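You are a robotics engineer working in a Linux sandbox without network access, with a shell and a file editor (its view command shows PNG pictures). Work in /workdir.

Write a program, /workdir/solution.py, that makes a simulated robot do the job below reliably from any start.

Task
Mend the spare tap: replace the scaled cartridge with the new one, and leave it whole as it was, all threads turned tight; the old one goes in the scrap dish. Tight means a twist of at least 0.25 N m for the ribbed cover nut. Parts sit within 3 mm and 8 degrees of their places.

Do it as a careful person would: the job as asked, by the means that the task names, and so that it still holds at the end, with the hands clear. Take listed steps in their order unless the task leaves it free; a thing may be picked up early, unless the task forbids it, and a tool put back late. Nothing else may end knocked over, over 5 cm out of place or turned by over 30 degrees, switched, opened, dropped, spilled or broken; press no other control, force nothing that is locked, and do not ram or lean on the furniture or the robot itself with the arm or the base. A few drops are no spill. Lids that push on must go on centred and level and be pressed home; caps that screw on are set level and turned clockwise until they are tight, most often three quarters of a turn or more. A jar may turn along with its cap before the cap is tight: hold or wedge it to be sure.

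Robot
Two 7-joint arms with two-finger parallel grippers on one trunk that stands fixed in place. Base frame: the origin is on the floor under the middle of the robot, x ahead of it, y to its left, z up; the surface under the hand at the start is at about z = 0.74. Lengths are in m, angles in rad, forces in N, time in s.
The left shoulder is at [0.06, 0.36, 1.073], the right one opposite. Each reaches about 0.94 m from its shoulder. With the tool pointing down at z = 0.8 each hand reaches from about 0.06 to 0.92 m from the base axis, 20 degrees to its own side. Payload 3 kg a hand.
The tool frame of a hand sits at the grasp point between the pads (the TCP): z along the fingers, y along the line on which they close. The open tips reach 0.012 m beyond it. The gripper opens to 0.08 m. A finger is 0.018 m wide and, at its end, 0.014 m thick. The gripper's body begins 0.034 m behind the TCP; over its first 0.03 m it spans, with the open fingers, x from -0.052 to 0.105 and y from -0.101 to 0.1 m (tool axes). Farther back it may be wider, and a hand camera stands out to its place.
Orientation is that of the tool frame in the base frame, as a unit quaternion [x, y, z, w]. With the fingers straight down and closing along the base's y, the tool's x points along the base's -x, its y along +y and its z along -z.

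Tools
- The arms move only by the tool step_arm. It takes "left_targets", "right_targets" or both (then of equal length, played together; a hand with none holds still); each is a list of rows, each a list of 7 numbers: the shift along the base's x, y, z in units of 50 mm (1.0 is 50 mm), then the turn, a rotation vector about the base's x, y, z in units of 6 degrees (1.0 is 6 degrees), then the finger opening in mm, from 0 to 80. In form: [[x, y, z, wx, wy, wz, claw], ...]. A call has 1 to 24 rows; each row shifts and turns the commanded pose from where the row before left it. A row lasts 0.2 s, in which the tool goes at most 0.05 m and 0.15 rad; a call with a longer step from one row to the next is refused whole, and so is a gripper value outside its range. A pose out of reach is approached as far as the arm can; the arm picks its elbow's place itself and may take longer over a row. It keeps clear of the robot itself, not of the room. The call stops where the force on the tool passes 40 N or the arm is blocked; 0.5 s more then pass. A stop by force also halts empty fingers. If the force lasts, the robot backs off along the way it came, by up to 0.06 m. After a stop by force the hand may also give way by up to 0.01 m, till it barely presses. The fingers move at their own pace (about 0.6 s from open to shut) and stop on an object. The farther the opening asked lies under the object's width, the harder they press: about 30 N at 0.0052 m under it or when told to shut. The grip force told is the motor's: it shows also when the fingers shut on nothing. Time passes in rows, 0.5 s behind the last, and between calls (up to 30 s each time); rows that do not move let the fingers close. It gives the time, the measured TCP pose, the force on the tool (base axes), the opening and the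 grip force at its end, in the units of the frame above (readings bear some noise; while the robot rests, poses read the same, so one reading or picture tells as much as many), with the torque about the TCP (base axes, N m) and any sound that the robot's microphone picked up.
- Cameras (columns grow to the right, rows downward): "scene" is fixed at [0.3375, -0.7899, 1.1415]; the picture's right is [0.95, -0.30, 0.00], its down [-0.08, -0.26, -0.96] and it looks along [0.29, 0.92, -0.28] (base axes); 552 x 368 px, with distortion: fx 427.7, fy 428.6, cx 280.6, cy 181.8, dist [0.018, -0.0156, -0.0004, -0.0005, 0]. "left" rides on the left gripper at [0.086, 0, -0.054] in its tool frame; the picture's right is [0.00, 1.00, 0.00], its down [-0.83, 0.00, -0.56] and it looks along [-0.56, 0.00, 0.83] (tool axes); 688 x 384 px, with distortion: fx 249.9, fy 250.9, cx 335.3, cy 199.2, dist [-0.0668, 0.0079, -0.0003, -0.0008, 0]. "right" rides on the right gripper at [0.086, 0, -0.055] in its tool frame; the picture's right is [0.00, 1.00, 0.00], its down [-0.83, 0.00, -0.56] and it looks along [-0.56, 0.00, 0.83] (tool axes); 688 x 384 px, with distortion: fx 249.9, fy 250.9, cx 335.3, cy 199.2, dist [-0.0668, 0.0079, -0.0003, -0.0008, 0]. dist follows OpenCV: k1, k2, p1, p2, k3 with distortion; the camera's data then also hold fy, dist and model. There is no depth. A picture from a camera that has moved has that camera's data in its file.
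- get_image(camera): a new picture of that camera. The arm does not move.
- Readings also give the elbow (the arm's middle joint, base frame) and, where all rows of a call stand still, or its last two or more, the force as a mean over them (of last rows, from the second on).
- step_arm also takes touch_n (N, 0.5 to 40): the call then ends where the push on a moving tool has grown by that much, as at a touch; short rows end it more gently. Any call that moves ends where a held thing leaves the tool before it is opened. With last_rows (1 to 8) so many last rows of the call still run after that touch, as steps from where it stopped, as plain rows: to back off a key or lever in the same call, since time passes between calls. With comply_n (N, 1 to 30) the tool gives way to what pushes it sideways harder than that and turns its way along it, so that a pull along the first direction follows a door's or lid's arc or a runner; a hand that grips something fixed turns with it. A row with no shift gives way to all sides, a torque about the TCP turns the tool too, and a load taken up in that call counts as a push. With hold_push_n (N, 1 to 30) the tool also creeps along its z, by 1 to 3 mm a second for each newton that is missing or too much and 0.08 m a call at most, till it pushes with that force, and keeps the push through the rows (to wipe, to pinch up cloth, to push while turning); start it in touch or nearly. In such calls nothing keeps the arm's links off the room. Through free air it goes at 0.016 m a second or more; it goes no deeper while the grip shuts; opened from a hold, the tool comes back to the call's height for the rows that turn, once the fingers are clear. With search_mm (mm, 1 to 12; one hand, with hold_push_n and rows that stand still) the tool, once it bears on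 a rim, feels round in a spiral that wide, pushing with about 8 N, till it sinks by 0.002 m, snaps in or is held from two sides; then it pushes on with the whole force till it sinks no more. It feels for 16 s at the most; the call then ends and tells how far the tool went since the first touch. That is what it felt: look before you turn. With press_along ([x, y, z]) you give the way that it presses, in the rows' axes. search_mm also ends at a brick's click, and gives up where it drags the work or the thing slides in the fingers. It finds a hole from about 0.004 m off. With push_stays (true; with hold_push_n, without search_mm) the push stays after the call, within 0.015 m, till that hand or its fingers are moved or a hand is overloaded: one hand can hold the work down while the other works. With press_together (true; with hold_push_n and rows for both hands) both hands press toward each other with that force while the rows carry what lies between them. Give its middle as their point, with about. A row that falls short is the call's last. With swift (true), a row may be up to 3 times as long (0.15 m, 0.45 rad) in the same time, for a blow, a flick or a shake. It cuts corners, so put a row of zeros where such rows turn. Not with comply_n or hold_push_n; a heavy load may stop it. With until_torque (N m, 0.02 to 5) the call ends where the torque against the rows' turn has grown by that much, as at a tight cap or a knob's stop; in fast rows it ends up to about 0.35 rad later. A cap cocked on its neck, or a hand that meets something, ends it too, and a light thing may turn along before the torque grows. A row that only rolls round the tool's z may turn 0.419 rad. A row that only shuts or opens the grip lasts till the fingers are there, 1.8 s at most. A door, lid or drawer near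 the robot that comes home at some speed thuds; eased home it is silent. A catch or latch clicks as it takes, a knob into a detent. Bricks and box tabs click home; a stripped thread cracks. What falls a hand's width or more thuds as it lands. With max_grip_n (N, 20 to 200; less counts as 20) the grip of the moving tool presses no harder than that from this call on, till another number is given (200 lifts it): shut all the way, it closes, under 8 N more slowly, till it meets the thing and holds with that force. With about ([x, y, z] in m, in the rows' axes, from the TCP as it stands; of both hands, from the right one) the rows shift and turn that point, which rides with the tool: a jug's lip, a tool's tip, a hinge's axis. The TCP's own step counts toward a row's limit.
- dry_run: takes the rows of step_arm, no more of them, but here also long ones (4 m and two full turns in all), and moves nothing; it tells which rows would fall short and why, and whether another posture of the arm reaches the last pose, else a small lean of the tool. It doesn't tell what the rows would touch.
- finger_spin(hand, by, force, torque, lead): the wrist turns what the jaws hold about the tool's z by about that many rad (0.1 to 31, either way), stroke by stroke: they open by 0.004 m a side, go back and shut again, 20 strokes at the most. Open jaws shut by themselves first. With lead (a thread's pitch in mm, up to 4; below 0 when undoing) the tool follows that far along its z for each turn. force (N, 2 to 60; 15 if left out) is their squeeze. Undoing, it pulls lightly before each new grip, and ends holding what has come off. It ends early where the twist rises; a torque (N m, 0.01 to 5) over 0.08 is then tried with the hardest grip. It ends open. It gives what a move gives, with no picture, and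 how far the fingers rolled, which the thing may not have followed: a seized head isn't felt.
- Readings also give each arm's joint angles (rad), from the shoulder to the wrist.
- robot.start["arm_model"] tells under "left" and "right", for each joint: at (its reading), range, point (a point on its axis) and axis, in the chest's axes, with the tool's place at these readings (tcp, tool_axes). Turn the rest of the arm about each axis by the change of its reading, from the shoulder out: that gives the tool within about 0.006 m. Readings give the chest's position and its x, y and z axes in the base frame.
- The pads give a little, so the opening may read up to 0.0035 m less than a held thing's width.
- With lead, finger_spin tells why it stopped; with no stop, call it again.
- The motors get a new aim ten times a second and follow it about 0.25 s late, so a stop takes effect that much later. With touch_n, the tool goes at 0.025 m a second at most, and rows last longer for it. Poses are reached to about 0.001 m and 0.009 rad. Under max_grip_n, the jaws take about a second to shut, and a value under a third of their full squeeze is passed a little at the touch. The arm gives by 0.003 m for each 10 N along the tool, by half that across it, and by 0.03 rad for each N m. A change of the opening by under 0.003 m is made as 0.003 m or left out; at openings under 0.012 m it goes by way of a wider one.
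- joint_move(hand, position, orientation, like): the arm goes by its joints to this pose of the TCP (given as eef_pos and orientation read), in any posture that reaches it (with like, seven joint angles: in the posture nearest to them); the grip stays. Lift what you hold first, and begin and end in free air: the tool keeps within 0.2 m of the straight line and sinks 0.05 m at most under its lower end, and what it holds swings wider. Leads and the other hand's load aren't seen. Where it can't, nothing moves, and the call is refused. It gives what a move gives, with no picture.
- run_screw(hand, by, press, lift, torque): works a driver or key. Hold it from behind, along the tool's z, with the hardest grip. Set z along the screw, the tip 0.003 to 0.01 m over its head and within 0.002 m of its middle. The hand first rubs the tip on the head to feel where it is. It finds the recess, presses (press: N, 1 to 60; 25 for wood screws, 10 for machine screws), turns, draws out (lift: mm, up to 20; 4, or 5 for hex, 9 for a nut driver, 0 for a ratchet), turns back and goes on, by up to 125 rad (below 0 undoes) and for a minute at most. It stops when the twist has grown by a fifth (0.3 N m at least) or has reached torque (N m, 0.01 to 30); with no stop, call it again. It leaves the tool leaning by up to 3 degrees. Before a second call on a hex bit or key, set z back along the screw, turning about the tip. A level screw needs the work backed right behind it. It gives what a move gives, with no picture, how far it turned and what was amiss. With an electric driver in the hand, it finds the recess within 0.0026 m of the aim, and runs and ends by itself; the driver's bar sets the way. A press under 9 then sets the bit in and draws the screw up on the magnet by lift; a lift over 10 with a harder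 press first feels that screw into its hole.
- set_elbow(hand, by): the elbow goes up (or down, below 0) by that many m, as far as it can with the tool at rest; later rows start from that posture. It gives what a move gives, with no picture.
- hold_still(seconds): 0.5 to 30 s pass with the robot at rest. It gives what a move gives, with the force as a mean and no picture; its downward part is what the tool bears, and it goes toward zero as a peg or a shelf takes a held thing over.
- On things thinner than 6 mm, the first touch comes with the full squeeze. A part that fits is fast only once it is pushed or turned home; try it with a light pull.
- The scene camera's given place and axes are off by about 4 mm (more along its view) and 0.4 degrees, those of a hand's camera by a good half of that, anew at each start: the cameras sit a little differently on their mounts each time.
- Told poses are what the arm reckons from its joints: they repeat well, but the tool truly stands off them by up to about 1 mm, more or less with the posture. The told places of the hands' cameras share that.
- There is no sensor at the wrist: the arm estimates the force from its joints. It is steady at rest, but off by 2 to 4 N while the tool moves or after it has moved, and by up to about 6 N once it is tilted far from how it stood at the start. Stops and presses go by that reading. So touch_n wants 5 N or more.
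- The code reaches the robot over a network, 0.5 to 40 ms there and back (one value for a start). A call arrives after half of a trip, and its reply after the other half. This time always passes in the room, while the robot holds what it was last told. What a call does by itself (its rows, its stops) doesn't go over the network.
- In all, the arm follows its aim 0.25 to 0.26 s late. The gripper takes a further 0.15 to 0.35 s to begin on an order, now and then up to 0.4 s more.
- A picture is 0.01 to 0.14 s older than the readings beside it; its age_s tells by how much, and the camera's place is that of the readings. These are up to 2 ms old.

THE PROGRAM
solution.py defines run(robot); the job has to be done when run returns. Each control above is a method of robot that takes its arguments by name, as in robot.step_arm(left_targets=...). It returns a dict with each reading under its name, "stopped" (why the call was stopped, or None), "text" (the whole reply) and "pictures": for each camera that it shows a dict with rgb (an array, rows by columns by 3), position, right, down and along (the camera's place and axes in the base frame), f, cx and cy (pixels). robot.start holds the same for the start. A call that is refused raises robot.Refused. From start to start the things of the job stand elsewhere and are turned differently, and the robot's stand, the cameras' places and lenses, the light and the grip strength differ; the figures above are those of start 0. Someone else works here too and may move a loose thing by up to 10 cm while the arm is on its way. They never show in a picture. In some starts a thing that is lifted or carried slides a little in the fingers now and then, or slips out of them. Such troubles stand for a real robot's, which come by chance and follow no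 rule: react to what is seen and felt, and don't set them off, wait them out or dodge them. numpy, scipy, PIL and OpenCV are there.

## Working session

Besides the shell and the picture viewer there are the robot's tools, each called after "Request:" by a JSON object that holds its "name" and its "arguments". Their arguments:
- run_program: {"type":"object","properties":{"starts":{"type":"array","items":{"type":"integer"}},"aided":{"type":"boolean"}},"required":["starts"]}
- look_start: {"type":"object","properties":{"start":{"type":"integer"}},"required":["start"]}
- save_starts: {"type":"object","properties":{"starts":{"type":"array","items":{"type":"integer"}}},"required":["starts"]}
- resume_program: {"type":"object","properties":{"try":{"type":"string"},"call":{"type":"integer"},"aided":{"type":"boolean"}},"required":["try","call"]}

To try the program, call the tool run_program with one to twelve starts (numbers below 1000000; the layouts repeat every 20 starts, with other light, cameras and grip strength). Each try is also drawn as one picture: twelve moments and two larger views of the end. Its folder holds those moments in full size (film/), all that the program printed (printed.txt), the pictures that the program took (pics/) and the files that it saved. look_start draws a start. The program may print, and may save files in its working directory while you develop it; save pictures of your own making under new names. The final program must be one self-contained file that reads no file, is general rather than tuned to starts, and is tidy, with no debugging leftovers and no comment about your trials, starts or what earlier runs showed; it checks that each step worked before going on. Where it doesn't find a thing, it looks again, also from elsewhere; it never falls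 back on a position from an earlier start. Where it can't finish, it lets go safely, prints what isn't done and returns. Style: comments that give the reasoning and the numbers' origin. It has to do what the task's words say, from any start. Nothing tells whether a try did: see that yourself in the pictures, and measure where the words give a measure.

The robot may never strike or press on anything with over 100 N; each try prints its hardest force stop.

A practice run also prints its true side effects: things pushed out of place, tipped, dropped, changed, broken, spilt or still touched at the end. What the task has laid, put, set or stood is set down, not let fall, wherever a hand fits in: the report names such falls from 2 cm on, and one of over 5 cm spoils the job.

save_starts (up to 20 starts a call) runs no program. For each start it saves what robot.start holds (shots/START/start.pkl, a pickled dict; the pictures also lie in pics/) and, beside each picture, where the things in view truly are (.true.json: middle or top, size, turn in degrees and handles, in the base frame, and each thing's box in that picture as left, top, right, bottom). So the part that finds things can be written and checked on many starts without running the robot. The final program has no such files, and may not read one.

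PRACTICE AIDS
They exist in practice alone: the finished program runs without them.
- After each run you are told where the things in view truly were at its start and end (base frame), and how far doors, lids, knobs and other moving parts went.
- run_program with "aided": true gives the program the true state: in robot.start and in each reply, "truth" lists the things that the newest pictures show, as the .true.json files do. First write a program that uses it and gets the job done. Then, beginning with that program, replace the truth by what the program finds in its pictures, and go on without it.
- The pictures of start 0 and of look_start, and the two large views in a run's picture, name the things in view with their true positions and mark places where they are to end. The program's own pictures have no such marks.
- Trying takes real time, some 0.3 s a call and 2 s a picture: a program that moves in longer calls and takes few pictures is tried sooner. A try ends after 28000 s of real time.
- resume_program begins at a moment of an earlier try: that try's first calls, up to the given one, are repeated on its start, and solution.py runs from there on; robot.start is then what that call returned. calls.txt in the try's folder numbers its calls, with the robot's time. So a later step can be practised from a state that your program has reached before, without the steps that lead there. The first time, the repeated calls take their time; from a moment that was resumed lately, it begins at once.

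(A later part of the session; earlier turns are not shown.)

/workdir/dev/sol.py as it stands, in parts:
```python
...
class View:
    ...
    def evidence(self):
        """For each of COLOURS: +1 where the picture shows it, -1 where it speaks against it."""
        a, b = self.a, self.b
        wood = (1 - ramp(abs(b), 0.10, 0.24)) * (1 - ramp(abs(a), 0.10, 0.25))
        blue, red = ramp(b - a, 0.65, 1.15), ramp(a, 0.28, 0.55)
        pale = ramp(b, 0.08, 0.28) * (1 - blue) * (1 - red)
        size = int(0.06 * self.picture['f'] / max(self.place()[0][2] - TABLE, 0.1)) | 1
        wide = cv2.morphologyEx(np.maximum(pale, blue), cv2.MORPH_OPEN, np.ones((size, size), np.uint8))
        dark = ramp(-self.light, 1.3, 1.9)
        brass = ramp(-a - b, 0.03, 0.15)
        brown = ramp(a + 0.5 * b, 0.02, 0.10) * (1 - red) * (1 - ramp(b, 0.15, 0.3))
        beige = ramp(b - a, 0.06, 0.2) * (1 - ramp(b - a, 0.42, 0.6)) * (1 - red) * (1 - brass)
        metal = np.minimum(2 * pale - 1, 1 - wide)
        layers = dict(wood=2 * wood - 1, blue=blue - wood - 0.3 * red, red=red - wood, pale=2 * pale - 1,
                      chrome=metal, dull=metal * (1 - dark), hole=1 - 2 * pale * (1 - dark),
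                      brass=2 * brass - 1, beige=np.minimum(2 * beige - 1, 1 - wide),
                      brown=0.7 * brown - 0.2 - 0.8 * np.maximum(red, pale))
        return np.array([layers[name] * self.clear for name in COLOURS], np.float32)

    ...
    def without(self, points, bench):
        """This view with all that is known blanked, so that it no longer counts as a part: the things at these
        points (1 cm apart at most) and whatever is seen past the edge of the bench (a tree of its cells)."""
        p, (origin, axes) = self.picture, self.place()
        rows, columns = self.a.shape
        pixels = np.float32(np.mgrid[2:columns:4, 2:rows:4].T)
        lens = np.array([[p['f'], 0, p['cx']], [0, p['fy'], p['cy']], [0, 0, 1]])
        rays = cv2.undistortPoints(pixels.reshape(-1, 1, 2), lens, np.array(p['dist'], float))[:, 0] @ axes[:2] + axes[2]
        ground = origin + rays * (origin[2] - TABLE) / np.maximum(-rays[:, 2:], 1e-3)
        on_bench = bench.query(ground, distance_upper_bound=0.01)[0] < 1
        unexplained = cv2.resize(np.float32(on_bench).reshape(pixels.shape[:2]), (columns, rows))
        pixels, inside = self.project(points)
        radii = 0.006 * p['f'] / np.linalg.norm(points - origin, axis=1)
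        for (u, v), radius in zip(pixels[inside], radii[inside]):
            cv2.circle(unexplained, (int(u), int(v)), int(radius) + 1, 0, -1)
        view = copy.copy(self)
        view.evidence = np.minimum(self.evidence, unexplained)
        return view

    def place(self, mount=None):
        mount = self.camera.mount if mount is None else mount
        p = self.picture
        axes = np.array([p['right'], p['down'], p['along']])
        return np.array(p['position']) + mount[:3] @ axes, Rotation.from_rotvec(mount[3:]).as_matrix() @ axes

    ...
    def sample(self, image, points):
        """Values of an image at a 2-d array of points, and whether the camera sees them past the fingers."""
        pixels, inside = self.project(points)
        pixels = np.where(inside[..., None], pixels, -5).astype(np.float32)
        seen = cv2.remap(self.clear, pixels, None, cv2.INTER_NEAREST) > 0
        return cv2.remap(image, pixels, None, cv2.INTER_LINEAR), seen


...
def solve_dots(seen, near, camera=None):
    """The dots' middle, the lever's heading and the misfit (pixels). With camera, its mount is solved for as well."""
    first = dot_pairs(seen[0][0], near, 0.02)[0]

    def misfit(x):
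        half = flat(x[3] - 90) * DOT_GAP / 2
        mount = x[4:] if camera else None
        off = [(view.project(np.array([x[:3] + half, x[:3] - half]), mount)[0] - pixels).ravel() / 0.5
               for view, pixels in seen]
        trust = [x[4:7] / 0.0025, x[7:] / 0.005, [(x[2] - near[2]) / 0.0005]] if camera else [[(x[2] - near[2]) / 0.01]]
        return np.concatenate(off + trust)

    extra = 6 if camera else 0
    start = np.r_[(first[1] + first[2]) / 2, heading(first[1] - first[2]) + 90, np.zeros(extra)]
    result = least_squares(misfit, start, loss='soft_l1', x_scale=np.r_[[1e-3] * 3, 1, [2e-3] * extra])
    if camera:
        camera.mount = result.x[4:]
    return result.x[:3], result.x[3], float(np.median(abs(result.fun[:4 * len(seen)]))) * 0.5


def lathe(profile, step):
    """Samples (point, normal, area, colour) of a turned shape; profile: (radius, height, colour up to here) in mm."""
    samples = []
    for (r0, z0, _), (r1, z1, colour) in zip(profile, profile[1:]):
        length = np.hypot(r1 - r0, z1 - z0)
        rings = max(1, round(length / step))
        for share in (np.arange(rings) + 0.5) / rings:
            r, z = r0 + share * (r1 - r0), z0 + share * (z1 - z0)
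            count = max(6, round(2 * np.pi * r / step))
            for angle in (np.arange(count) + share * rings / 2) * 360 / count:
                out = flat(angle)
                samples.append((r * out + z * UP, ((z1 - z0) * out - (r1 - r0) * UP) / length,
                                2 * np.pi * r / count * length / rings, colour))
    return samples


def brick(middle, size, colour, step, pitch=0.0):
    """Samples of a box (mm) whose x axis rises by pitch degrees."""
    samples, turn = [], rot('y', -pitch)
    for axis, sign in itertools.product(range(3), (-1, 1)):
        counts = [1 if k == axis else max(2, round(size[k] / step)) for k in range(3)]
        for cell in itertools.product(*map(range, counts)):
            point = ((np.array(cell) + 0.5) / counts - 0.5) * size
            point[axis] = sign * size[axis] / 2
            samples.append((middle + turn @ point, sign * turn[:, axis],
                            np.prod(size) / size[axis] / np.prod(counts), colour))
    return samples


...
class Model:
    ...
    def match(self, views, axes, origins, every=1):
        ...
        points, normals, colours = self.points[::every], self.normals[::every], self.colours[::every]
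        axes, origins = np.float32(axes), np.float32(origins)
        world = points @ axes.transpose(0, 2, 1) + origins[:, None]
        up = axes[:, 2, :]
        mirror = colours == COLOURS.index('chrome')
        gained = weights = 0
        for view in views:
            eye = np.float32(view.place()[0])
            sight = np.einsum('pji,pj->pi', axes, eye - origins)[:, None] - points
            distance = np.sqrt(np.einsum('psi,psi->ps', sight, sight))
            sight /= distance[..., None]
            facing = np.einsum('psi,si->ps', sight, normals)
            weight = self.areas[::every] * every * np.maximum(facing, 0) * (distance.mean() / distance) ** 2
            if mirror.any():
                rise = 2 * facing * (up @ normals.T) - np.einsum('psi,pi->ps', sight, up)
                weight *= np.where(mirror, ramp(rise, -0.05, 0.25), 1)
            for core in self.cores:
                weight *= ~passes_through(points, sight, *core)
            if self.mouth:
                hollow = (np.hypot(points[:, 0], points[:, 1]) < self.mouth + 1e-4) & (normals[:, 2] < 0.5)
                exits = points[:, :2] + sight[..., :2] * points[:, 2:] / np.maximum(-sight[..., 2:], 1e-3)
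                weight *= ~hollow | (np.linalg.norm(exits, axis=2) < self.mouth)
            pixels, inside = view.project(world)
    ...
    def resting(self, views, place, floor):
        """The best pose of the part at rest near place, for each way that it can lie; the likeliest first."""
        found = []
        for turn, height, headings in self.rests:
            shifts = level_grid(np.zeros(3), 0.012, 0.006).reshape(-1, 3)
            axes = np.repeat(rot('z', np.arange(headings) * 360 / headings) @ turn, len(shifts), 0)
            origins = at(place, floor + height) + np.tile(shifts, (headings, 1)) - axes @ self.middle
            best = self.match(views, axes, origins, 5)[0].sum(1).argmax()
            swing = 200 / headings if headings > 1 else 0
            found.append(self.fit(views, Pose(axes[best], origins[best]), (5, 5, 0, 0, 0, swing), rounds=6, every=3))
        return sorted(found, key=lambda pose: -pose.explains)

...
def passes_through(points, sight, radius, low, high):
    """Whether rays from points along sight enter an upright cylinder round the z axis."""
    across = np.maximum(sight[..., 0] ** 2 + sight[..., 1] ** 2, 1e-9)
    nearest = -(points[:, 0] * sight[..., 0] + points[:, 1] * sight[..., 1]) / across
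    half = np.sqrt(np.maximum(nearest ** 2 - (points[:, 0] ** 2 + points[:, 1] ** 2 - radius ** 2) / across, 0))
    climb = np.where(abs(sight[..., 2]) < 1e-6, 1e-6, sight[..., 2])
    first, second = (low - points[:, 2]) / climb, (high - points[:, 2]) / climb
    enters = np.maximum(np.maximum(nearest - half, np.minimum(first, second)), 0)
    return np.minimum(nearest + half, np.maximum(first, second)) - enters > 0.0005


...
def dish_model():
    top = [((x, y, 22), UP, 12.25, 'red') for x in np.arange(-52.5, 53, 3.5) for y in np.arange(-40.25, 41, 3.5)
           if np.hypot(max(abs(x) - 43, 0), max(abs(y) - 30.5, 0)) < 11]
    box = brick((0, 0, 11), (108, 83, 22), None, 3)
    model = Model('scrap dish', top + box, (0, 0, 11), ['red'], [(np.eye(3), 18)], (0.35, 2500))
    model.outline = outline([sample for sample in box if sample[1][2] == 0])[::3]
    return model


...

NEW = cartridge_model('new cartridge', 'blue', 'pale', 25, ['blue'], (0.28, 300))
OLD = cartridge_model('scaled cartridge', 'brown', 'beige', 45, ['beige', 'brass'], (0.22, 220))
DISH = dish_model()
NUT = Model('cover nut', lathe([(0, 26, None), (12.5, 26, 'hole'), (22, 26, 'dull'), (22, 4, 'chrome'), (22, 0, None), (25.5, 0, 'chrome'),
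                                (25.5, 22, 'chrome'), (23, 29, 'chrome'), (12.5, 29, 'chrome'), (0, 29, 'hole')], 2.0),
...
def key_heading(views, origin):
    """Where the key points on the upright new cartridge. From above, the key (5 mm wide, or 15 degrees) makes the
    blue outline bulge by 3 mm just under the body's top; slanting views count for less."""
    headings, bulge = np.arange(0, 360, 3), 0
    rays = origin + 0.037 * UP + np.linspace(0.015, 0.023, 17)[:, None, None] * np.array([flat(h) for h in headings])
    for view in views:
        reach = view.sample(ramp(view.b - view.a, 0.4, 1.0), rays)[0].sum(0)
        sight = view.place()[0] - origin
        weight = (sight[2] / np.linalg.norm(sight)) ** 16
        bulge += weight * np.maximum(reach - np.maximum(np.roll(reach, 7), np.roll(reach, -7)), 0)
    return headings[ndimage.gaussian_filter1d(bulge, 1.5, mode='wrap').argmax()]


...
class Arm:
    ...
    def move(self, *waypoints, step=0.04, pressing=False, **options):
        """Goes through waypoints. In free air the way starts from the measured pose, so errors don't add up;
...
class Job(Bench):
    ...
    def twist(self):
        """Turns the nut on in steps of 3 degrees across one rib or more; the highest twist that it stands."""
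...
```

```bash
cd /workdir && rm -rf src_v2 && cp -r src src_v2 && cat > src/a_head.py <<'EOF'
"""Mends the spare tap: handle off, cover nut off, scaled cartridge into the dish, new one in, nut tight, handle on.

The hand cameras map the bench and find each loose part by fitting its shape to the colours that they see. Touch
gives what pictures can't: the tap's axis, how deep a part sits, and the nut's twist. Every step ends with a check
and is repeated until that holds; a part that has been moved or has slipped is looked for and set upright again.

Lengths are in metres and angles in degrees unless a comment says otherwise. Figures of the robot are those of its
description. The parts' sizes are measured on the parts themselves; where they stand is always found anew.
"""
import copy
import functools
import itertools

import cv2
import numpy as np
from scipy import ndimage
from scipy.optimize import least_squares
from scipy.spatial import cKDTree
from scipy.spatial.transform import Rotation

TABLE = 0.740                             # the bench's top
UP = np.array([0.0, 0.0, 1.0])
DOWN = np.diag([-1.0, 1.0, -1.0])         # the tool's axes with the fingers down and closing along y
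CAMERA = np.array([0.086, 0.0, -0.054])   # a hand's camera in its tool frame
TIPS = 0.012                              # the fingertips beyond the TCP
OVERHEAD = 1.06                           # TCP height at which the fingertips clear the leaflets, 27 cm tall, by 4 cm
PARKED = 1.15                             # the same with 9 cm more, for a held part and the sag of a joint move
SAFE = 0.008                              # a gap that covers the error of the map (half a cell) and of the arm

RIM = TABLE + 0.115                       # the top of the tap's body
DOTS_Z = TABLE + 0.1636                   # the red and the blue dot on the handle, either side of the tap's axis
DOT_GAP = 0.008
PITCH = 0.002                             # of the cover nut's thread
THREAD = 3 * PITCH                        # the nut's travel from loose to tight


# ---------------------------------------------------------------- geometry

def rot(axis, degrees):
    """Rotation matrix (or a stack of them) about x, y or z."""
    angle = np.radians(np.asarray(degrees, float))
    vector = angle[..., None] * np.eye(3)['xyz'.index(axis)]
    return Rotation.from_rotvec(vector).as_matrix()


def heading(vector):
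    return float(np.degrees(np.arctan2(vector[1], vector[0])))


def flat(degrees):
    """Level unit vector with this heading."""
    return np.array([np.cos(np.radians(degrees)), np.sin(np.radians(degrees)), 0.0])


def wrap(degrees):
    return (degrees + 180) % 360 - 180


def at(point, z):
    """The point above or below this one at height z."""
    return np.array([point[0], point[1], z])


def apart(points, point):
    """Distance as seen from above."""
    return np.linalg.norm(points[..., :2] - point[:2], axis=-1)


def ramp(value, low, high):
    return np.clip((value - low) / (high - low), 0, 1)


def level_grid(centre, reach, step):
    ticks = np.arange(-reach, reach + step / 2, step)
    x, y = np.meshgrid(ticks, ticks, indexing='ij')
    return centre + np.dstack([x, y, 0 * x])


class Pose:
    """A frame; pose @ x carries points or another pose out of it. Model.rate fills in explains and agrees."""

    def __init__(self, axes, origin):
        self.axes, self.origin = np.array(axes, float), np.array(origin, float)
        self.explains = self.agrees = 0.0

    def __matmul__(self, other):
        if isinstance(other, Pose):
            return Pose(self.axes @ other.axes, self @ other.origin)
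        return np.asarray(other) @ self.axes.T + self.origin

    def inverse(self):
        return Pose(self.axes.T, -self.origin @ self.axes)

    def shifted(self, shift):
        return Pose(self.axes, self.origin + shift)

    @property
    def lean(self):
        return float(np.degrees(np.arccos(np.clip(self.axes[2, 2], -1, 1))))

    @property
    def upright(self):
        """No part rests within 20 degrees of its foot except on it; the handle rests on its lever's tip at 25."""
        return self.lean < 20

    @property
    def yaw(self):
        return heading(self.axes[:, 0])
EOF
cat > src/b_view.py <<'EOF'


# ---------------------------------------------------------------- pictures

COLOURS = ('wood', 'blue', 'red', 'pale', 'chrome', 'dull', 'hole', 'brass', 'brown', 'beige')


class Camera:
    """What is learnt about a hand camera: how it sits on its mount (shift, turn), and how it shows the wood."""

    def __init__(self):
        self.mount = np.zeros(6)
        self.wood = None


def wood_colour(chroma):
    """The commonest yellowish-brown in a picture of the bench: less blue than green, more red than green."""
    colours = chroma[::4, ::4].reshape(-1, 3)
    wood = np.median(colours[(colours[:, 1] < -0.25) & (colours[:, 0] > 0) & (colours[:, 0] < 0.7)], 0)
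    for _ in range(5):
        wood = np.median(colours[np.hypot(*(colours - wood)[:, :2].T) < 0.12], 0)
    return wood


class View:
    """A hand camera's picture. Colours are a = log(red / green), b = log(blue / green) and the log of the
    brightness, each less that of the wood: shadows, exposure and colour cast then drop out of a and b."""

    def __init__(self, picture, camera, hand, opening):
        self.picture, self.camera = picture, camera
        # The blur and the offset of 4 grey levels keep the grain of dark pixels from passing for colour.
        log = np.log(cv2.GaussianBlur(picture['rgb'].astype(np.float32), (0, 0), 0.6) + 4)
        chroma = np.dstack([log[..., 0] - log[..., 1], log[..., 2] - log[..., 1], log.mean(2)])
        if camera.wood is None:
            camera.wood = wood_colour(chroma)
        self.a, self.b, self.light = np.moveaxis(chroma - camera.wood, 2, 0)
        # The gripper shows in the last rows and where its fingers are (their outline, 1.5 mm too large).
        self.clear = np.ones(self.a.shape, np.uint8)
        self.clear[-10:] = 0
        for side in (-1, 1):
            corners = [(x, side * (opening / 2 + y), z) for x in (-0.0105, 0.0105)
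                       for y, z in ((0, 0.013), (0.016, 0.013), (0, -0.012), (0.006, -0.03), (0.04, -0.036))]
            cv2.fillConvexPoly(self.clear, cv2.convexHull(self.project(hand @ corners)[0].astype(np.int32)), 0)

    @functools.cached_property
    def evidence(self):
        """For each of COLOURS: +1 where the picture shows it, -1 where it speaks against it.

        The ramps lie between the materials' own (a, b): wood (0, 0), the new cartridge's blue (-0.3, 0.7), the
        dish's red (0.7, 0.2), chrome and white (-0.15, 0.35), brass (0.05, -0.2 to -0.5), the scaled cartridge's
        brown body (0.15, 0) and beige collar (-0.05, 0.15). The inside of the nut is 1.4 darker than the wood.
        """
        a, b = self.a, self.b
        wood = (1 - ramp(abs(b), 0.10, 0.24)) * (1 - ramp(abs(a), 0.10, 0.25))
        blue, red = ramp(b - a, 0.65, 1.15), ramp(a, 0.28, 0.55)
        pale = ramp(b, 0.08, 0.28) * (1 - blue) * (1 - red)
        # A pale patch over 6 cm across is wider than any part: a leaflet, the floor or another table.
        size = int(0.06 * self.picture['f'] / max(self.place()[0][2] - TABLE, 0.1)) | 1
        wide = cv2.morphologyEx(np.maximum(pale, blue), cv2.MORPH_OPEN, np.ones((size, size), np.uint8))
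        dark = ramp(-self.light, 1.3, 1.9)
        brass = ramp(-a - b, 0.03, 0.15)
        brown = ramp(a + 0.5 * b, 0.02, 0.10) * (1 - red) * (1 - ramp(b, 0.15, 0.3))
        beige = ramp(b - a, 0.06, 0.2) * (1 - ramp(b - a, 0.42, 0.6)) * (1 - red) * (1 - brass)
        metal = np.minimum(2 * pale - 1, 1 - wide)
        # Brown is close to shaded wood, so it counts for less either way.
        layers = dict(wood=2 * wood - 1, blue=blue - wood - 0.3 * red, red=red - wood, pale=2 * pale - 1,
                      chrome=metal, dull=metal * (1 - dark), hole=1 - 2 * pale * (1 - dark),
                      brass=2 * brass - 1, beige=np.minimum(2 * beige - 1, 1 - wide),
                      brown=0.7 * brown - 0.2 - 0.8 * np.maximum(red, pale))
        return np.array([layers[name] * self.clear for name in COLOURS], np.float32)

    def shows(self, colour):
        return self.evidence[COLOURS.index(colour)]

    def without(self, points, bench):
        """This view with all that is known blanked, so that it no longer counts as a part: the things at these
        points (1 cm apart at most, so discs of 6 mm join up) and all past the bench's edge (a tree of its cells)."""
        p, (origin, axes) = self.picture, self.place()
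        rows, columns = self.a.shape
        pixels = np.float32(np.mgrid[2:columns:4, 2:rows:4].T)
        lens = np.array([[p['f'], 0, p['cx']], [0, p['fy'], p['cy']], [0, 0, 1]])
        slopes = cv2.undistortPoints(pixels.reshape(-1, 1, 2), lens, np.array(p['dist'], float))[:, 0]
        rays = slopes @ axes[:2] + axes[2]
        ground = origin + rays * (origin[2] - TABLE) / np.maximum(-rays[:, 2:], 1e-3)
        on_bench = np.isfinite(bench.query(ground, distance_upper_bound=CELL)[0])
        unexplained = cv2.resize(np.float32(on_bench).reshape(pixels.shape[:2]), (columns, rows))
        pixels, inside = self.project(points)
        radii = 0.006 * p['f'] / np.linalg.norm(points - origin, axis=1)
        for (u, v), radius in zip(pixels[inside], radii[inside]):
            cv2.circle(unexplained, (int(u), int(v)), int(radius) + 1, 0, -1)
        view = copy.copy(self)
        view.evidence = np.minimum(self.evidence, unexplained)
        return view

    def place(self, mount=None):
        """The camera's position and axes, corrected for its mount."""
        mount = self.camera.mount if mount is None else mount
        p = self.picture
        axes = np.array([p['right'], p['down'], p['along']])
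        return np.array(p['position']) + mount[:3] @ axes, Rotation.from_rotvec(mount[3:]).as_matrix() @ axes

    def project(self, points, mount=None):
        """Pixels of base-frame points (OpenCV's lens model), and which of them fall inside the picture."""
        p = self.picture
        origin, axes = self.place(mount)
        local = (points - origin) @ axes.T
        depth = np.maximum(local[..., 2], 1e-3)
        x, y = local[..., 0] / depth, local[..., 1] / depth
        k1, k2, p1, p2, k3 = p['dist']
        r2 = np.minimum(x * x + y * y, 5.0)  # beyond the picture's corners the polynomial means nothing
        gain = 1 + r2 * (k1 + r2 * (k2 + r2 * k3))
        u = p['cx'] + p['f'] * (x * gain + 2 * p1 * x * y + p2 * (r2 + 2 * x * x))
        v = p['cy'] + p['fy'] * (y * gain + 2 * p2 * x * y + p1 * (r2 + 2 * y * y))
        rows, columns = self.a.shape
        inside = (r2 < 5.0) & (u >= 0) & (v >= 0) & (u < columns - 1) & (v < rows - 1)
        return np.stack([u, v], -1), inside

    def sample(self, image, points):
        """Values of an image at a 2-d array of points, and whether the camera sees them past the fingers."""
        pixels, inside = self.project(points)
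        pixels = np.where(inside[..., None], pixels, -5).astype(np.float32)
        seen = cv2.remap(self.clear, pixels, None, cv2.INTER_NEAREST) > 0
        return cv2.remap(image, pixels, None, cv2.INTER_LINEAR), seen


def dot_pairs(view, centre, reach, count=1):
    """The handle's dots, the only sharp marks on all that chrome: red and blue side by side on grey, in the level
    plane through centre. Gives [(strength, red, blue)]."""
    step = 0.001 if reach > 0.06 else 0.0004  # about a pixel, from overhead and from close by
    grid = level_grid(centre, reach, step)
    colour, seen = view.sample(np.dstack([view.a, view.b]), grid)

    def blur(image, size):
        return cv2.GaussianBlur(image, (0, 0), size / step)

    def shifted(image, offset):
        shift = np.float32([[1, 0, -offset[1] / step], [0, 1, -offset[0] / step]])
        return cv2.warpAffine(image, shift, image.shape[::-1])

    # Only spots under 1 cm across count, which leaves out the mirror images of the dish and the housings.
    a, b = blur(colour[..., 0], 0.0008), blur(colour[..., 1], 0.0008)
    disc = cv2.getStructuringElement(cv2.MORPH_ELLIPSE, (int(0.010 / step) | 1,) * 2)
    red = cv2.morphologyEx(a + 0.4 * b, cv2.MORPH_TOPHAT, disc) * seen
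    blue = cv2.morphologyEx(b + 0.2 * a, cv2.MORPH_TOPHAT, disc) * seen
    grey = blur(((b > 0.15) & (b < 0.8) & (a < 0.05)).astype(np.float32), 0.008)
    offsets = [flat(angle) * DOT_GAP / 2 for angle in range(0, 360, 15)]
    scores = np.array([np.minimum(shifted(red - blue, o), shifted(blue - red, -o)) for o in offsets])
    best = scores.max(0) * ramp(grey, 0.3, 0.6)
    pairs = []
    for _ in range(count):
        cell = np.unravel_index(best.argmax(), best.shape)
        if best[cell] < 0.06:  # no more than the grain gives
            break
        dots = []
        for image, sign in ((red, 1), (blue, -1)):
            dot = grid[cell] + sign * offsets[scores[:, cell[0], cell[1]].argmax()]
            for _ in range(3):  # the centre of the spot's peak, within just under half the gap
                near = np.linalg.norm(grid - dot, axis=2) < 0.0037
                weight = np.maximum(image[near] - 0.4 * image[near].max(), 1e-9)
                dot = weight @ grid[near] / weight.sum()
            dots.append(dot)
        pairs.append((float(best[cell]), *dots))
        best[np.linalg.norm(grid - grid[cell], axis=2) < 0.015] = 0
    return pairs


def sightings(views, near):
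    """The pixels of the two dots in each view that shows them within 2 cm of this point."""
    found = [(view, dot_pairs(view, near, 0.02)) for view in views]
    return [(view, view.project(np.array(pairs[0][1:]))[0]) for view, pairs in found if pairs]


def solve_dots(seen, near, camera=None):
    """The dots' middle, the lever's heading and the misfit (pixels). With camera, its mount is solved for as well.

    A dot is good to half a pixel, and the mount is off by about 2.5 mm and 0.005 rad. The dots' height is known to
    0.5 mm on the tap, which fixes the scale; elsewhere it is left nearly free.
    """
    _, red, blue = dot_pairs(seen[0][0], near, 0.02)[0]

    def misfit(x):
        half = flat(x[3] - 90) * DOT_GAP / 2
        mount = x[4:] if camera else None
        off = [(view.project(np.array([x[:3] + half, x[:3] - half]), mount)[0] - pixels).ravel() / 0.5
               for view, pixels in seen]
        height = [(x[2] - near[2]) / (0.0005 if camera else 0.01)]
        return np.concatenate(off + [height, x[4:7] / 0.0025, x[7:] / 0.005])

    extra = 6 if camera else 0
    start = np.r_[(red + blue) / 2, heading(red - blue) + 90, np.zeros(extra)]
    result = least_squares(misfit, start, loss='soft_l1', x_scale=np.r_[[1e-3] * 3, 1, [2e-3] * extra])
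    if camera:
        camera.mount = result.x[4:]
    return result.x[:3], result.x[3], float(np.median(abs(result.fun[:4 * len(seen)]))) * 0.5
EOF
cat > src/c_model.py <<'EOF'


# ---------------------------------------------------------------- the parts

def lathe(profile, step):
    """Samples (point, normal, area, colour) of a turned shape; profile: (radius, height, colour up to here) in mm."""
    samples = []
    for (r0, z0, _), (r1, z1, colour) in zip(profile, profile[1:]):
        length = np.hypot(r1 - r0, z1 - z0)
        rings = max(1, round(length / step))
        for share in (np.arange(rings) + 0.5) / rings:
            r, z = r0 + share * (r1 - r0), z0 + share * (z1 - z0)
            count = max(6, round(2 * np.pi * r / step))
            for angle in (np.arange(count) + share * rings / 2) * 360 / count:
                out = flat(angle)
                samples.append((r * out + z * UP, ((z1 - z0) * out - (r1 - r0) * UP) / length,
                                2 * np.pi * r / count * length / rings, colour))
    return samples


def brick(middle, size, colour, step, pitch=0.0):
    """Samples of a box (mm) whose x axis rises by pitch degrees."""
    samples, turn = [], rot('y', -pitch)
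    for axis, sign in itertools.product(range(3), (-1, 1)):
        counts = [1 if k == axis else max(2, round(size[k] / step)) for k in range(3)]
        for cell in itertools.product(*map(range, counts)):
            point = ((np.array(cell) + 0.5) / counts - 0.5) * size
            point[axis] = sign * size[axis] / 2
            samples.append((middle + turn @ point, sign * turn[:, axis],
                            np.prod(size) / size[axis] / np.prod(counts), colour))
    return samples


def outline(samples):
    return np.array([sample[0] for sample in samples]) / 1000


def passes_through(points, sight, radius, low, high):
    """Whether rays from points along sight enter an upright cylinder round the z axis."""
    across = np.maximum(sight[..., 0] ** 2 + sight[..., 1] ** 2, 1e-9)
    nearest = -(points[:, 0] * sight[..., 0] + points[:, 1] * sight[..., 1]) / across
    half = np.sqrt(np.maximum(nearest ** 2 - (points[:, 0] ** 2 + points[:, 1] ** 2 - radius ** 2) / across, 0))
    climb = np.where(abs(sight[..., 2]) < 1e-6, 1e-6, sight[..., 2])
    first, second = (low - points[:, 2]) / climb, (high - points[:, 2]) / climb
    enters = np.maximum(np.maximum(nearest - half, np.minimum(first, second)), 0)
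    return np.minimum(nearest + half, np.maximum(first, second)) - enters > 0.0005


class Model:
    """A loose thing, with the origin under its foot and z along its axis. All lengths are given in mm.

    middle   the point that it is searched and turned about
    telling  the colours that give it away from afar
    rests    the ways that it can lie: (turn from upright, number of headings to try)
    enough   the least agreement and explained area (mm2) that count as having seen it; about 40 % of what the
             thing gives in the open, so that it may be half hidden
    cores    solid cylinders (radius, from, to) that hide some of it; mouth: the radius of an open foot
    seat     the foot's height over the bench when it is home on the tap
    hold     where it is gripped upright (height, width); waist: the same when it lies
    """

    def __init__(self, name, samples, middle, telling, rests, enough, cores=(), mouth=0, seat=0, hold=(0, 0),
                 waist=(0, 0)):
        points, normals, areas, colours = zip(*[sample for sample in samples if sample[3]])
        self.name, self.telling, self.enough = name, telling, enough
        self.points, self.normals, self.areas = np.float32(points) / 1000, np.float32(normals), np.float32(areas)
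        self.colours = np.array([COLOURS.index(c) for c in colours])
        self.middle, self.cores, self.mouth = np.array(middle) / 1000, np.reshape(cores, (-1, 3)) / 1000, mouth / 1000
        self.seat, self.hold, self.waist = seat / 1000, np.array(hold) / 1000, np.array(waist) / 1000
        skin = outline(samples)
        self.outline = skin[::3]
        self.top = skin[np.hypot(skin[:, 0], skin[:, 1]) < 0.02, 2].max()  # near the axis, so without the lever
        self.rests = [(turn, ((self.middle - skin) @ turn[2]).max(), headings) for turn, headings in rests]

    def match(self, views, axes, origins, every=1):
        """How well a stack of poses explains the views: per pose and sample, the evidence and its weight, which
        is the area that the sample turns to the camera."""
        points, normals, colours = self.points[::every], self.normals[::every], self.colours[::every]
        axes, origins = np.float32(axes), np.float32(origins)
        world = points @ axes.transpose(0, 2, 1) + origins[:, None]
        up = axes[:, 2, :]
        mirror = colours == COLOURS.index('chrome')
        gained = weights = 0
        for view in views:
            eye = np.float32(view.place()[0])
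            sight = np.einsum('pji,pj->pi', axes, eye - origins)[:, None] - points
            distance = np.sqrt(np.einsum('psi,psi->ps', sight, sight))
            sight /= distance[..., None]
            facing = np.einsum('psi,si->ps', sight, normals)
            weight = self.areas[::every] * every * np.maximum(facing, 0) * (distance.mean() / distance) ** 2
            if mirror.any():  # chrome is grey only where it mirrors the room; where it mirrors the bench it is wood
                rise = 2 * facing * (up @ normals.T) - np.einsum('psi,pi->ps', sight, up)
                weight *= np.where(mirror, ramp(rise, -0.05, 0.25), 1)
            for core in self.cores:
                weight *= ~passes_through(points, sight, *core)
            if self.mouth:  # the inside shows only through the open foot
                hollow = (np.hypot(points[:, 0], points[:, 1]) < self.mouth + 1e-4) & (normals[:, 2] < 0.5)
                exits = points[:, :2] + sight[..., :2] * points[:, 2:] / np.maximum(-sight[..., 2:], 1e-3)
                weight *= ~hollow | (np.linalg.norm(exits, axis=2) < self.mouth)
            pixels, inside = view.project(world)
            pixels = np.where(inside[..., None], pixels, 1).astype(np.float32)
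            weight *= inside * (cv2.remap(view.clear, pixels, None, cv2.INTER_NEAREST) > 0)
            pixels[..., 1] += colours * view.a.shape[0]  # the colours' layers are stacked into one tall image
            layers = view.evidence.reshape(-1, view.a.shape[1])
            gained = gained + weight * cv2.remap(layers, pixels, None, cv2.INTER_LINEAR)
            weights = weights + weight
        return gained / len(views), weights / len(views)

    def fit(self, views, pose, spread, rounds=9, every=1):
        """Cross-entropy search round pose; spread: three shifts (mm) and three turns, along the base's axes.
        The best sixth of each round sets the next; the spread also widens while the mean is still on the move."""
        random = np.random.default_rng(0)
        mean, width = np.zeros(6), np.array(spread, float)

        def poses(steps):
            axes = Rotation.from_rotvec(np.radians(steps[:, 3:])).as_matrix() @ pose.axes
            return axes, pose @ self.middle + steps[:, :3] / 1000 - axes @ self.middle

        for _ in range(rounds):
            steps = mean + width * random.standard_normal((16 * np.count_nonzero(spread), 6))
            steps[0] = mean
            score = self.match(views, *poses(steps), every)[0].sum(1)
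            best = steps[np.argsort(-score)[:len(steps) // 6]]
            width = 0.3 * width + 0.7 * np.sqrt(best.var(0) + 0.5 * (best.mean(0) - mean) ** 2)
            mean = best.mean(0)
        axes, origins = poses(mean[None])
        return self.rate(views, Pose(axes[0], origins[0]))

    def rate(self, views, pose):
        """Notes on pose the area that it explains (mm2) and how well its colours in view agree (-1 to 1)."""
        gained, weights = (x[0] for x in self.match(views, pose.axes[None], pose.origin[None]))
        groups = [self.colours == colour for colour in np.unique(self.colours)]
        shares = [gained[group].sum() / weights[group].sum() for group in groups if weights[group].sum() > 10]
        pose.explains, pose.agrees = float(gained.sum()), float(np.mean(shares or [-1]))
        if self is HANDLE and pose.lean < 45:  # from above, only the dots tell its top from its underside
            dots = [pair for view in views for pair in dot_pairs(view, pose @ (0, 0, self.top), 0.012)]
            pose.explains *= 1.15 if any(strength > 0.2 for strength, _, _ in dots) else 0.9
        return pose

    def resting(self, views, place, floor):
        """The best pose of the part at rest near place, for each way that it can lie; the likeliest first.
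        A coarse grid (6 mm) gives the start, and the fit covers the gaps of that grid."""
        found = []
        for turn, height, headings in self.rests:
            shifts = level_grid(np.zeros(3), 0.012, 0.006).reshape(-1, 3)
            axes = np.repeat(rot('z', np.arange(headings) * 360 / headings) @ turn, len(shifts), 0)
            origins = at(place, floor + height) + np.tile(shifts, (headings, 1)) - axes @ self.middle
            best = self.match(views, axes, origins, 5)[0].sum(1).argmax()
            swing = 200 / headings if headings > 1 else 0
            found.append(self.fit(views, Pose(axes[best], origins[best]), (5, 5, 0, 0, 0, swing), rounds=6, every=3))
        return sorted(found, key=lambda pose: -pose.explains)

    def tumbled(self, views, place, rests):
        """The best pose near place when the part may lean on something: any turn, any height. The search starts
        from the poses at rest and from the best of 9000 at random, which leave gaps of some 15 degrees."""
        random = np.random.default_rng(0)
        axes = Rotation.random(9000, random).as_matrix()
        origins = place + random.normal(0, 0.011, (len(axes), 3)) - axes @ self.middle
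        best = np.argsort(-self.match(views, axes, origins, 11)[0].sum(1))[:4]
        found = [self.fit(views, pose, (5, 5, 7, 15, 15, 15), rounds=8, every=5)
                 for pose in rests + [Pose(axes[k], origins[k]) for k in best]]
        return self.fit(views, max(found, key=lambda pose: pose.explains), (2, 2, 3, 5, 5, 5), every=2)


def cartridge_model(name, body, collar, middle, telling, enough):
    """A body 35 mm across, a collar and a square stem of 9 mm, by which it is held; the key points along x."""
    profile = [(0, 0, None), (17.5, 0, None), (17.5, 3, None), (17.5, 37, body), (16.5, 38, body), (12, 38, body),
               (12, 49, collar), (5, 49, collar)]
    return Model(name, lathe(profile, 2.2) + brick((0, 0, 59), (9, 9, 20), 'brass', 1.8), (0, 0, middle), telling,
                 [(np.eye(3), 1), (rot('y', 90), 12)], enough,
                 cores=[(17.4, 0, 37.5), (11.9, 37, 48.9), (4.4, 48, 68.9)], seat=84.5, hold=(63, 9), waist=(25, 35))


def dish_model():
    """108 by 83 by 22 mm with round corners. The eye sees a red patch as large as its rim; the hand meets its walls."""
    top = [((x, y, 22), UP, 3.5 ** 2, 'red') for x in np.arange(-52.5, 53, 3.5) for y in np.arange(-40.25, 41, 3.5)
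           if np.hypot(max(abs(x) - 43, 0), max(abs(y) - 30.5, 0)) < 11]
    box = brick((0, 0, 11), (108, 83, 22), None, 3)
    model = Model('scrap dish', top + box, (0, 0, 11), ['red'], [(np.eye(3), 18)], (0.35, 2500))
    model.outline = outline([sample for sample in box if sample[1][2] == 0])[::3]
    return model


def nut_model():
    """A cup 51 mm across its ribs and open below, with a hole for the cartridge's collar."""
    profile = [(0, 26, None), (12.5, 26, 'hole'), (22, 26, 'dull'), (22, 4, 'chrome'), (22, 0, None),
               (25.5, 0, 'chrome'), (25.5, 22, 'chrome'), (23, 29, 'chrome'), (12.5, 29, 'chrome'), (0, 29, 'hole')]
    rests = [(np.eye(3), 1), (rot('y', 90), 12), (rot('y', 180), 1)]
    return Model('cover nut', lathe(profile, 2.0), (0, 0, 14.5), ['dull'], rests, (0.3, 400),
                 mouth=22, seat=97, hold=(25, 51), waist=(13, 51))


def handle_model():
    """A hub 44 mm across, with a lever along x that rises by 10 degrees. It lies on its foot, tipped onto the
    lever's end, on its back or on either side. The lever is thin, so the headings are tried every 6 degrees."""
    hub = [(0, 0, None), (22, 0, 'chrome'), (22, 29, 'chrome'), (20, 31, 'chrome'), (10, 33.6, 'chrome'),
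           (0, 34.4, 'chrome')]
    turns = [np.eye(3), rot('y', 25), rot('y', -6) @ rot('x', 180), *(rot('y', 6.5) @ rot('x', [90, -90]))]
    return Model('handle', lathe(hub, 2.5) + brick((60, 0, 35), (83, 21, 8), 'chrome', 2.5, 10), (15, 0, 24), ['dull'],
                 [(turn, 60) for turn in turns], (0.4, 800), seat=129, hold=(19, 44), waist=(8, 44))


NEW = cartridge_model('new cartridge', 'blue', 'pale', 25, ['blue'], (0.28, 300))
OLD = cartridge_model('scaled cartridge', 'brown', 'beige', 45, ['beige', 'brass'], (0.22, 220))
DISH, NUT, HANDLE = dish_model(), nut_model(), handle_model()

# The fixed tap, with x along the lever: its block, and its body with the spout, the outlet and the block's two feet.
BLOCK = outline(brick((0, 0, 15), (100, 120, 30), None, 7))
TAP = outline(lathe([(27, 30, None), (24, 115, None), (0, 115, None)], 7)
              + brick((0, 88, 70), (24, 130, 36), None, 6) + brick((0, 135, 56), (22, 22, 16), None, 6)
              + brick((0, 70, 3), (24, 22, 6), None, 6) + brick((0, -70, 3), (24, 22, 6), None, 6))


def key_heading(views, origin):
    """Where the key points on the upright new cartridge. From above, the key (5 mm wide, or 15 degrees) makes the
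    blue outline bulge by 3 mm just under the body's top. In a slanting view the body's own side hides that, so
    such a view counts for less: a third at 20 degrees."""
    headings, bulge = np.arange(0, 360, 3), 0
    rays = origin + 0.037 * UP + np.linspace(0.015, 0.023, 17)[:, None, None] * np.array([flat(h) for h in headings])
    for view in views:
        reach = view.sample(ramp(view.b - view.a, 0.4, 1.0), rays)[0].sum(0)
        sight = view.place()[0] - origin
        weight = (sight[2] / np.linalg.norm(sight)) ** 16
        bulge += weight * np.maximum(reach - np.maximum(np.roll(reach, 7), np.roll(reach, -7)), 0)
    return headings[ndimage.gaussian_filter1d(bulge, 1.5, mode='wrap').argmax()]


def likely_places(views, model, heights):
    """Points at these heights, in the square metre before the robot, where the views agree on a patch of each of the
    part's telling colours; the likeliest first. The blur is a quarter of a part's width."""
    step = 0.005
    grids = np.array([level_grid(np.array([0.5, 0.0, TABLE + height]), 0.5, step) for height in heights])
    values = np.zeros(grids.shape[:3])
    for value, grid in zip(values, grids):
        layers = []
        for view in views:
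            samples = [view.sample(np.maximum(view.shows(colour), 0), grid) for colour in model.telling]
            patches = np.min([cv2.GaussianBlur(shown, (0, 0), 0.012 / step) for shown, _ in samples], 0)
            # Each of two colours has a quarter of the room that one would have.
            layers.append(np.ma.masked_array(patches * len(samples) ** 2, ~samples[0][1]))
        layers = np.ma.array(layers)
        value[:] = (np.ma.median(layers, 0) + layers.min(0)).filled(0) / 2 * (layers.count(0) >= min(2, len(views)))
    peaks = np.argwhere((values == ndimage.maximum_filter(values, 7)) & (values > 0.08))
    return [grids[tuple(peak)] for peak in sorted(peaks, key=lambda peak: -values[tuple(peak)])]
EOF
cat > src/d_map.py <<'EOF'


# ---------------------------------------------------------------- what is in the way

CELL = 0.01

# Boxes round the hand in its tool frame (mm), which with the fingers fill the spans that the robot's description gives.
BODY = np.array([[(-21, -102, -110), (21, 102, -34)],      # the gripper's body
                 [(-53, -18, -80), (-20, 18, -43)],        # its plug
                 [(72, -18, -82), (96, 18, -47)],          # the camera
                 [(90, -18, -82), (107, 18, -58)],
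                 [(20, -8, -97), (80, 8, -65)],            # the camera's bracket
                 [(-45, -90, -160), (45, 45, -108)],       # the flange
                 [(-70, -70, -300), (70, 70, -150)]]) / 1000  # the wrist


def carve(views):
    """What stands on the bench (points on its skin) and the bench's own cells. A cell is empty if any view sees
    wood or the low red dish through it; what is left, and is joined to the bench, is taken to be solid."""
    xs, ys, zs = np.arange(0.1, 1.0, CELL), np.arange(-0.6, 0.6, CELL), np.arange(TABLE + 0.003, 1.02, CELL)
    cells = np.stack(np.meshgrid(xs, ys, zs, indexing='ij'), -1)
    free, looks = np.zeros(cells.shape[:3], bool), np.zeros(cells.shape[:3], int)
    for view in views:
        wood = (np.maximum(view.shows('wood'), view.shows('red')) > 0).astype(np.uint8)
        # Two pixels are given up all round, for the error of the camera's mount.
        wood = cv2.erode(cv2.morphologyEx(wood, cv2.MORPH_CLOSE, np.ones((2, 2))), np.ones((5, 5))).astype(np.float32)
        value, seen = view.sample(wood, cells.reshape(len(xs) * len(ys), -1, 3))
        free |= (value > 0.5).reshape(free.shape)
        looks += seen.reshape(free.shape)
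    # The bench is the rectangle round the largest bare patch, less 2 cm all round.
    patches, _ = ndimage.label(ndimage.binary_opening(free[..., 0], iterations=2))
    bare = patches == np.bincount(patches.ravel())[1:].argmax() + 1
    bench = np.zeros(bare.shape, np.uint8)
    corners = cv2.boxPoints(cv2.minAreaRect(np.argwhere(bare)[:, ::-1].astype(np.float32)))
    cv2.fillConvexPoly(bench, np.round(corners).astype(np.int32), 1)
    bench = ndimage.binary_erosion(bench, iterations=2)
    layers = np.logical_and.accumulate(~free & (looks >= 1) & bench[..., None], axis=2).sum(2)
    # The leaflets, alone over 13 cm tall, have wood-coloured drawings on them: the slits that those cut are filled.
    closed = ndimage.grey_closing(layers, 5)
    solid = np.arange(len(zs)) < np.where(closed > 13, closed, layers)[..., None]
    skin = solid & ~ndimage.binary_erosion(solid)
    return cells[skin], cells[..., 0, :][bench]


def clearance(pose, opening, obstacles, load=None):
    """The least gap between the hand (with the box that it carries) and the bench or the obstacles, up to 4 cm.
    The bench's height is sure and the fingers are meant to come close, so those gaps count for 4 and 5 mm more."""
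    gap = opening / 2
    finger = np.array([[(-0.0095, gap, -TIPS), (0.0095, gap + 0.014, TIPS)],
                       [(-0.013, gap + 0.002, -0.034), (0.013, gap + 0.028, -TIPS)]])
    boxes = np.concatenate([finger, finger * (1, -1, 1), BODY] + ([] if load is None else [[load]]))
    middles, halves = boxes.mean(1), abs(boxes[:, 1] - boxes[:, 0]) / 2
    gaps = (pose @ middles)[:, 2] - halves @ abs(pose.axes[2]) - TABLE + 0.004
    local = pose.inverse() @ obstacles
    local = local[(abs(local[:, :2]) < 0.15).all(1) & (local[:, 2] < 0.11)]
    if len(local):
        outside = abs(local[:, None] - middles) - halves
        gaps = np.minimum(gaps, (np.linalg.norm(np.maximum(outside, 0), axis=2) + np.minimum(outside.max(2), 0)).min(0))
    gaps[:4] += 0.005
    return min(float(gaps.min()), 0.04)
EOF
```

```text
(no output)
```

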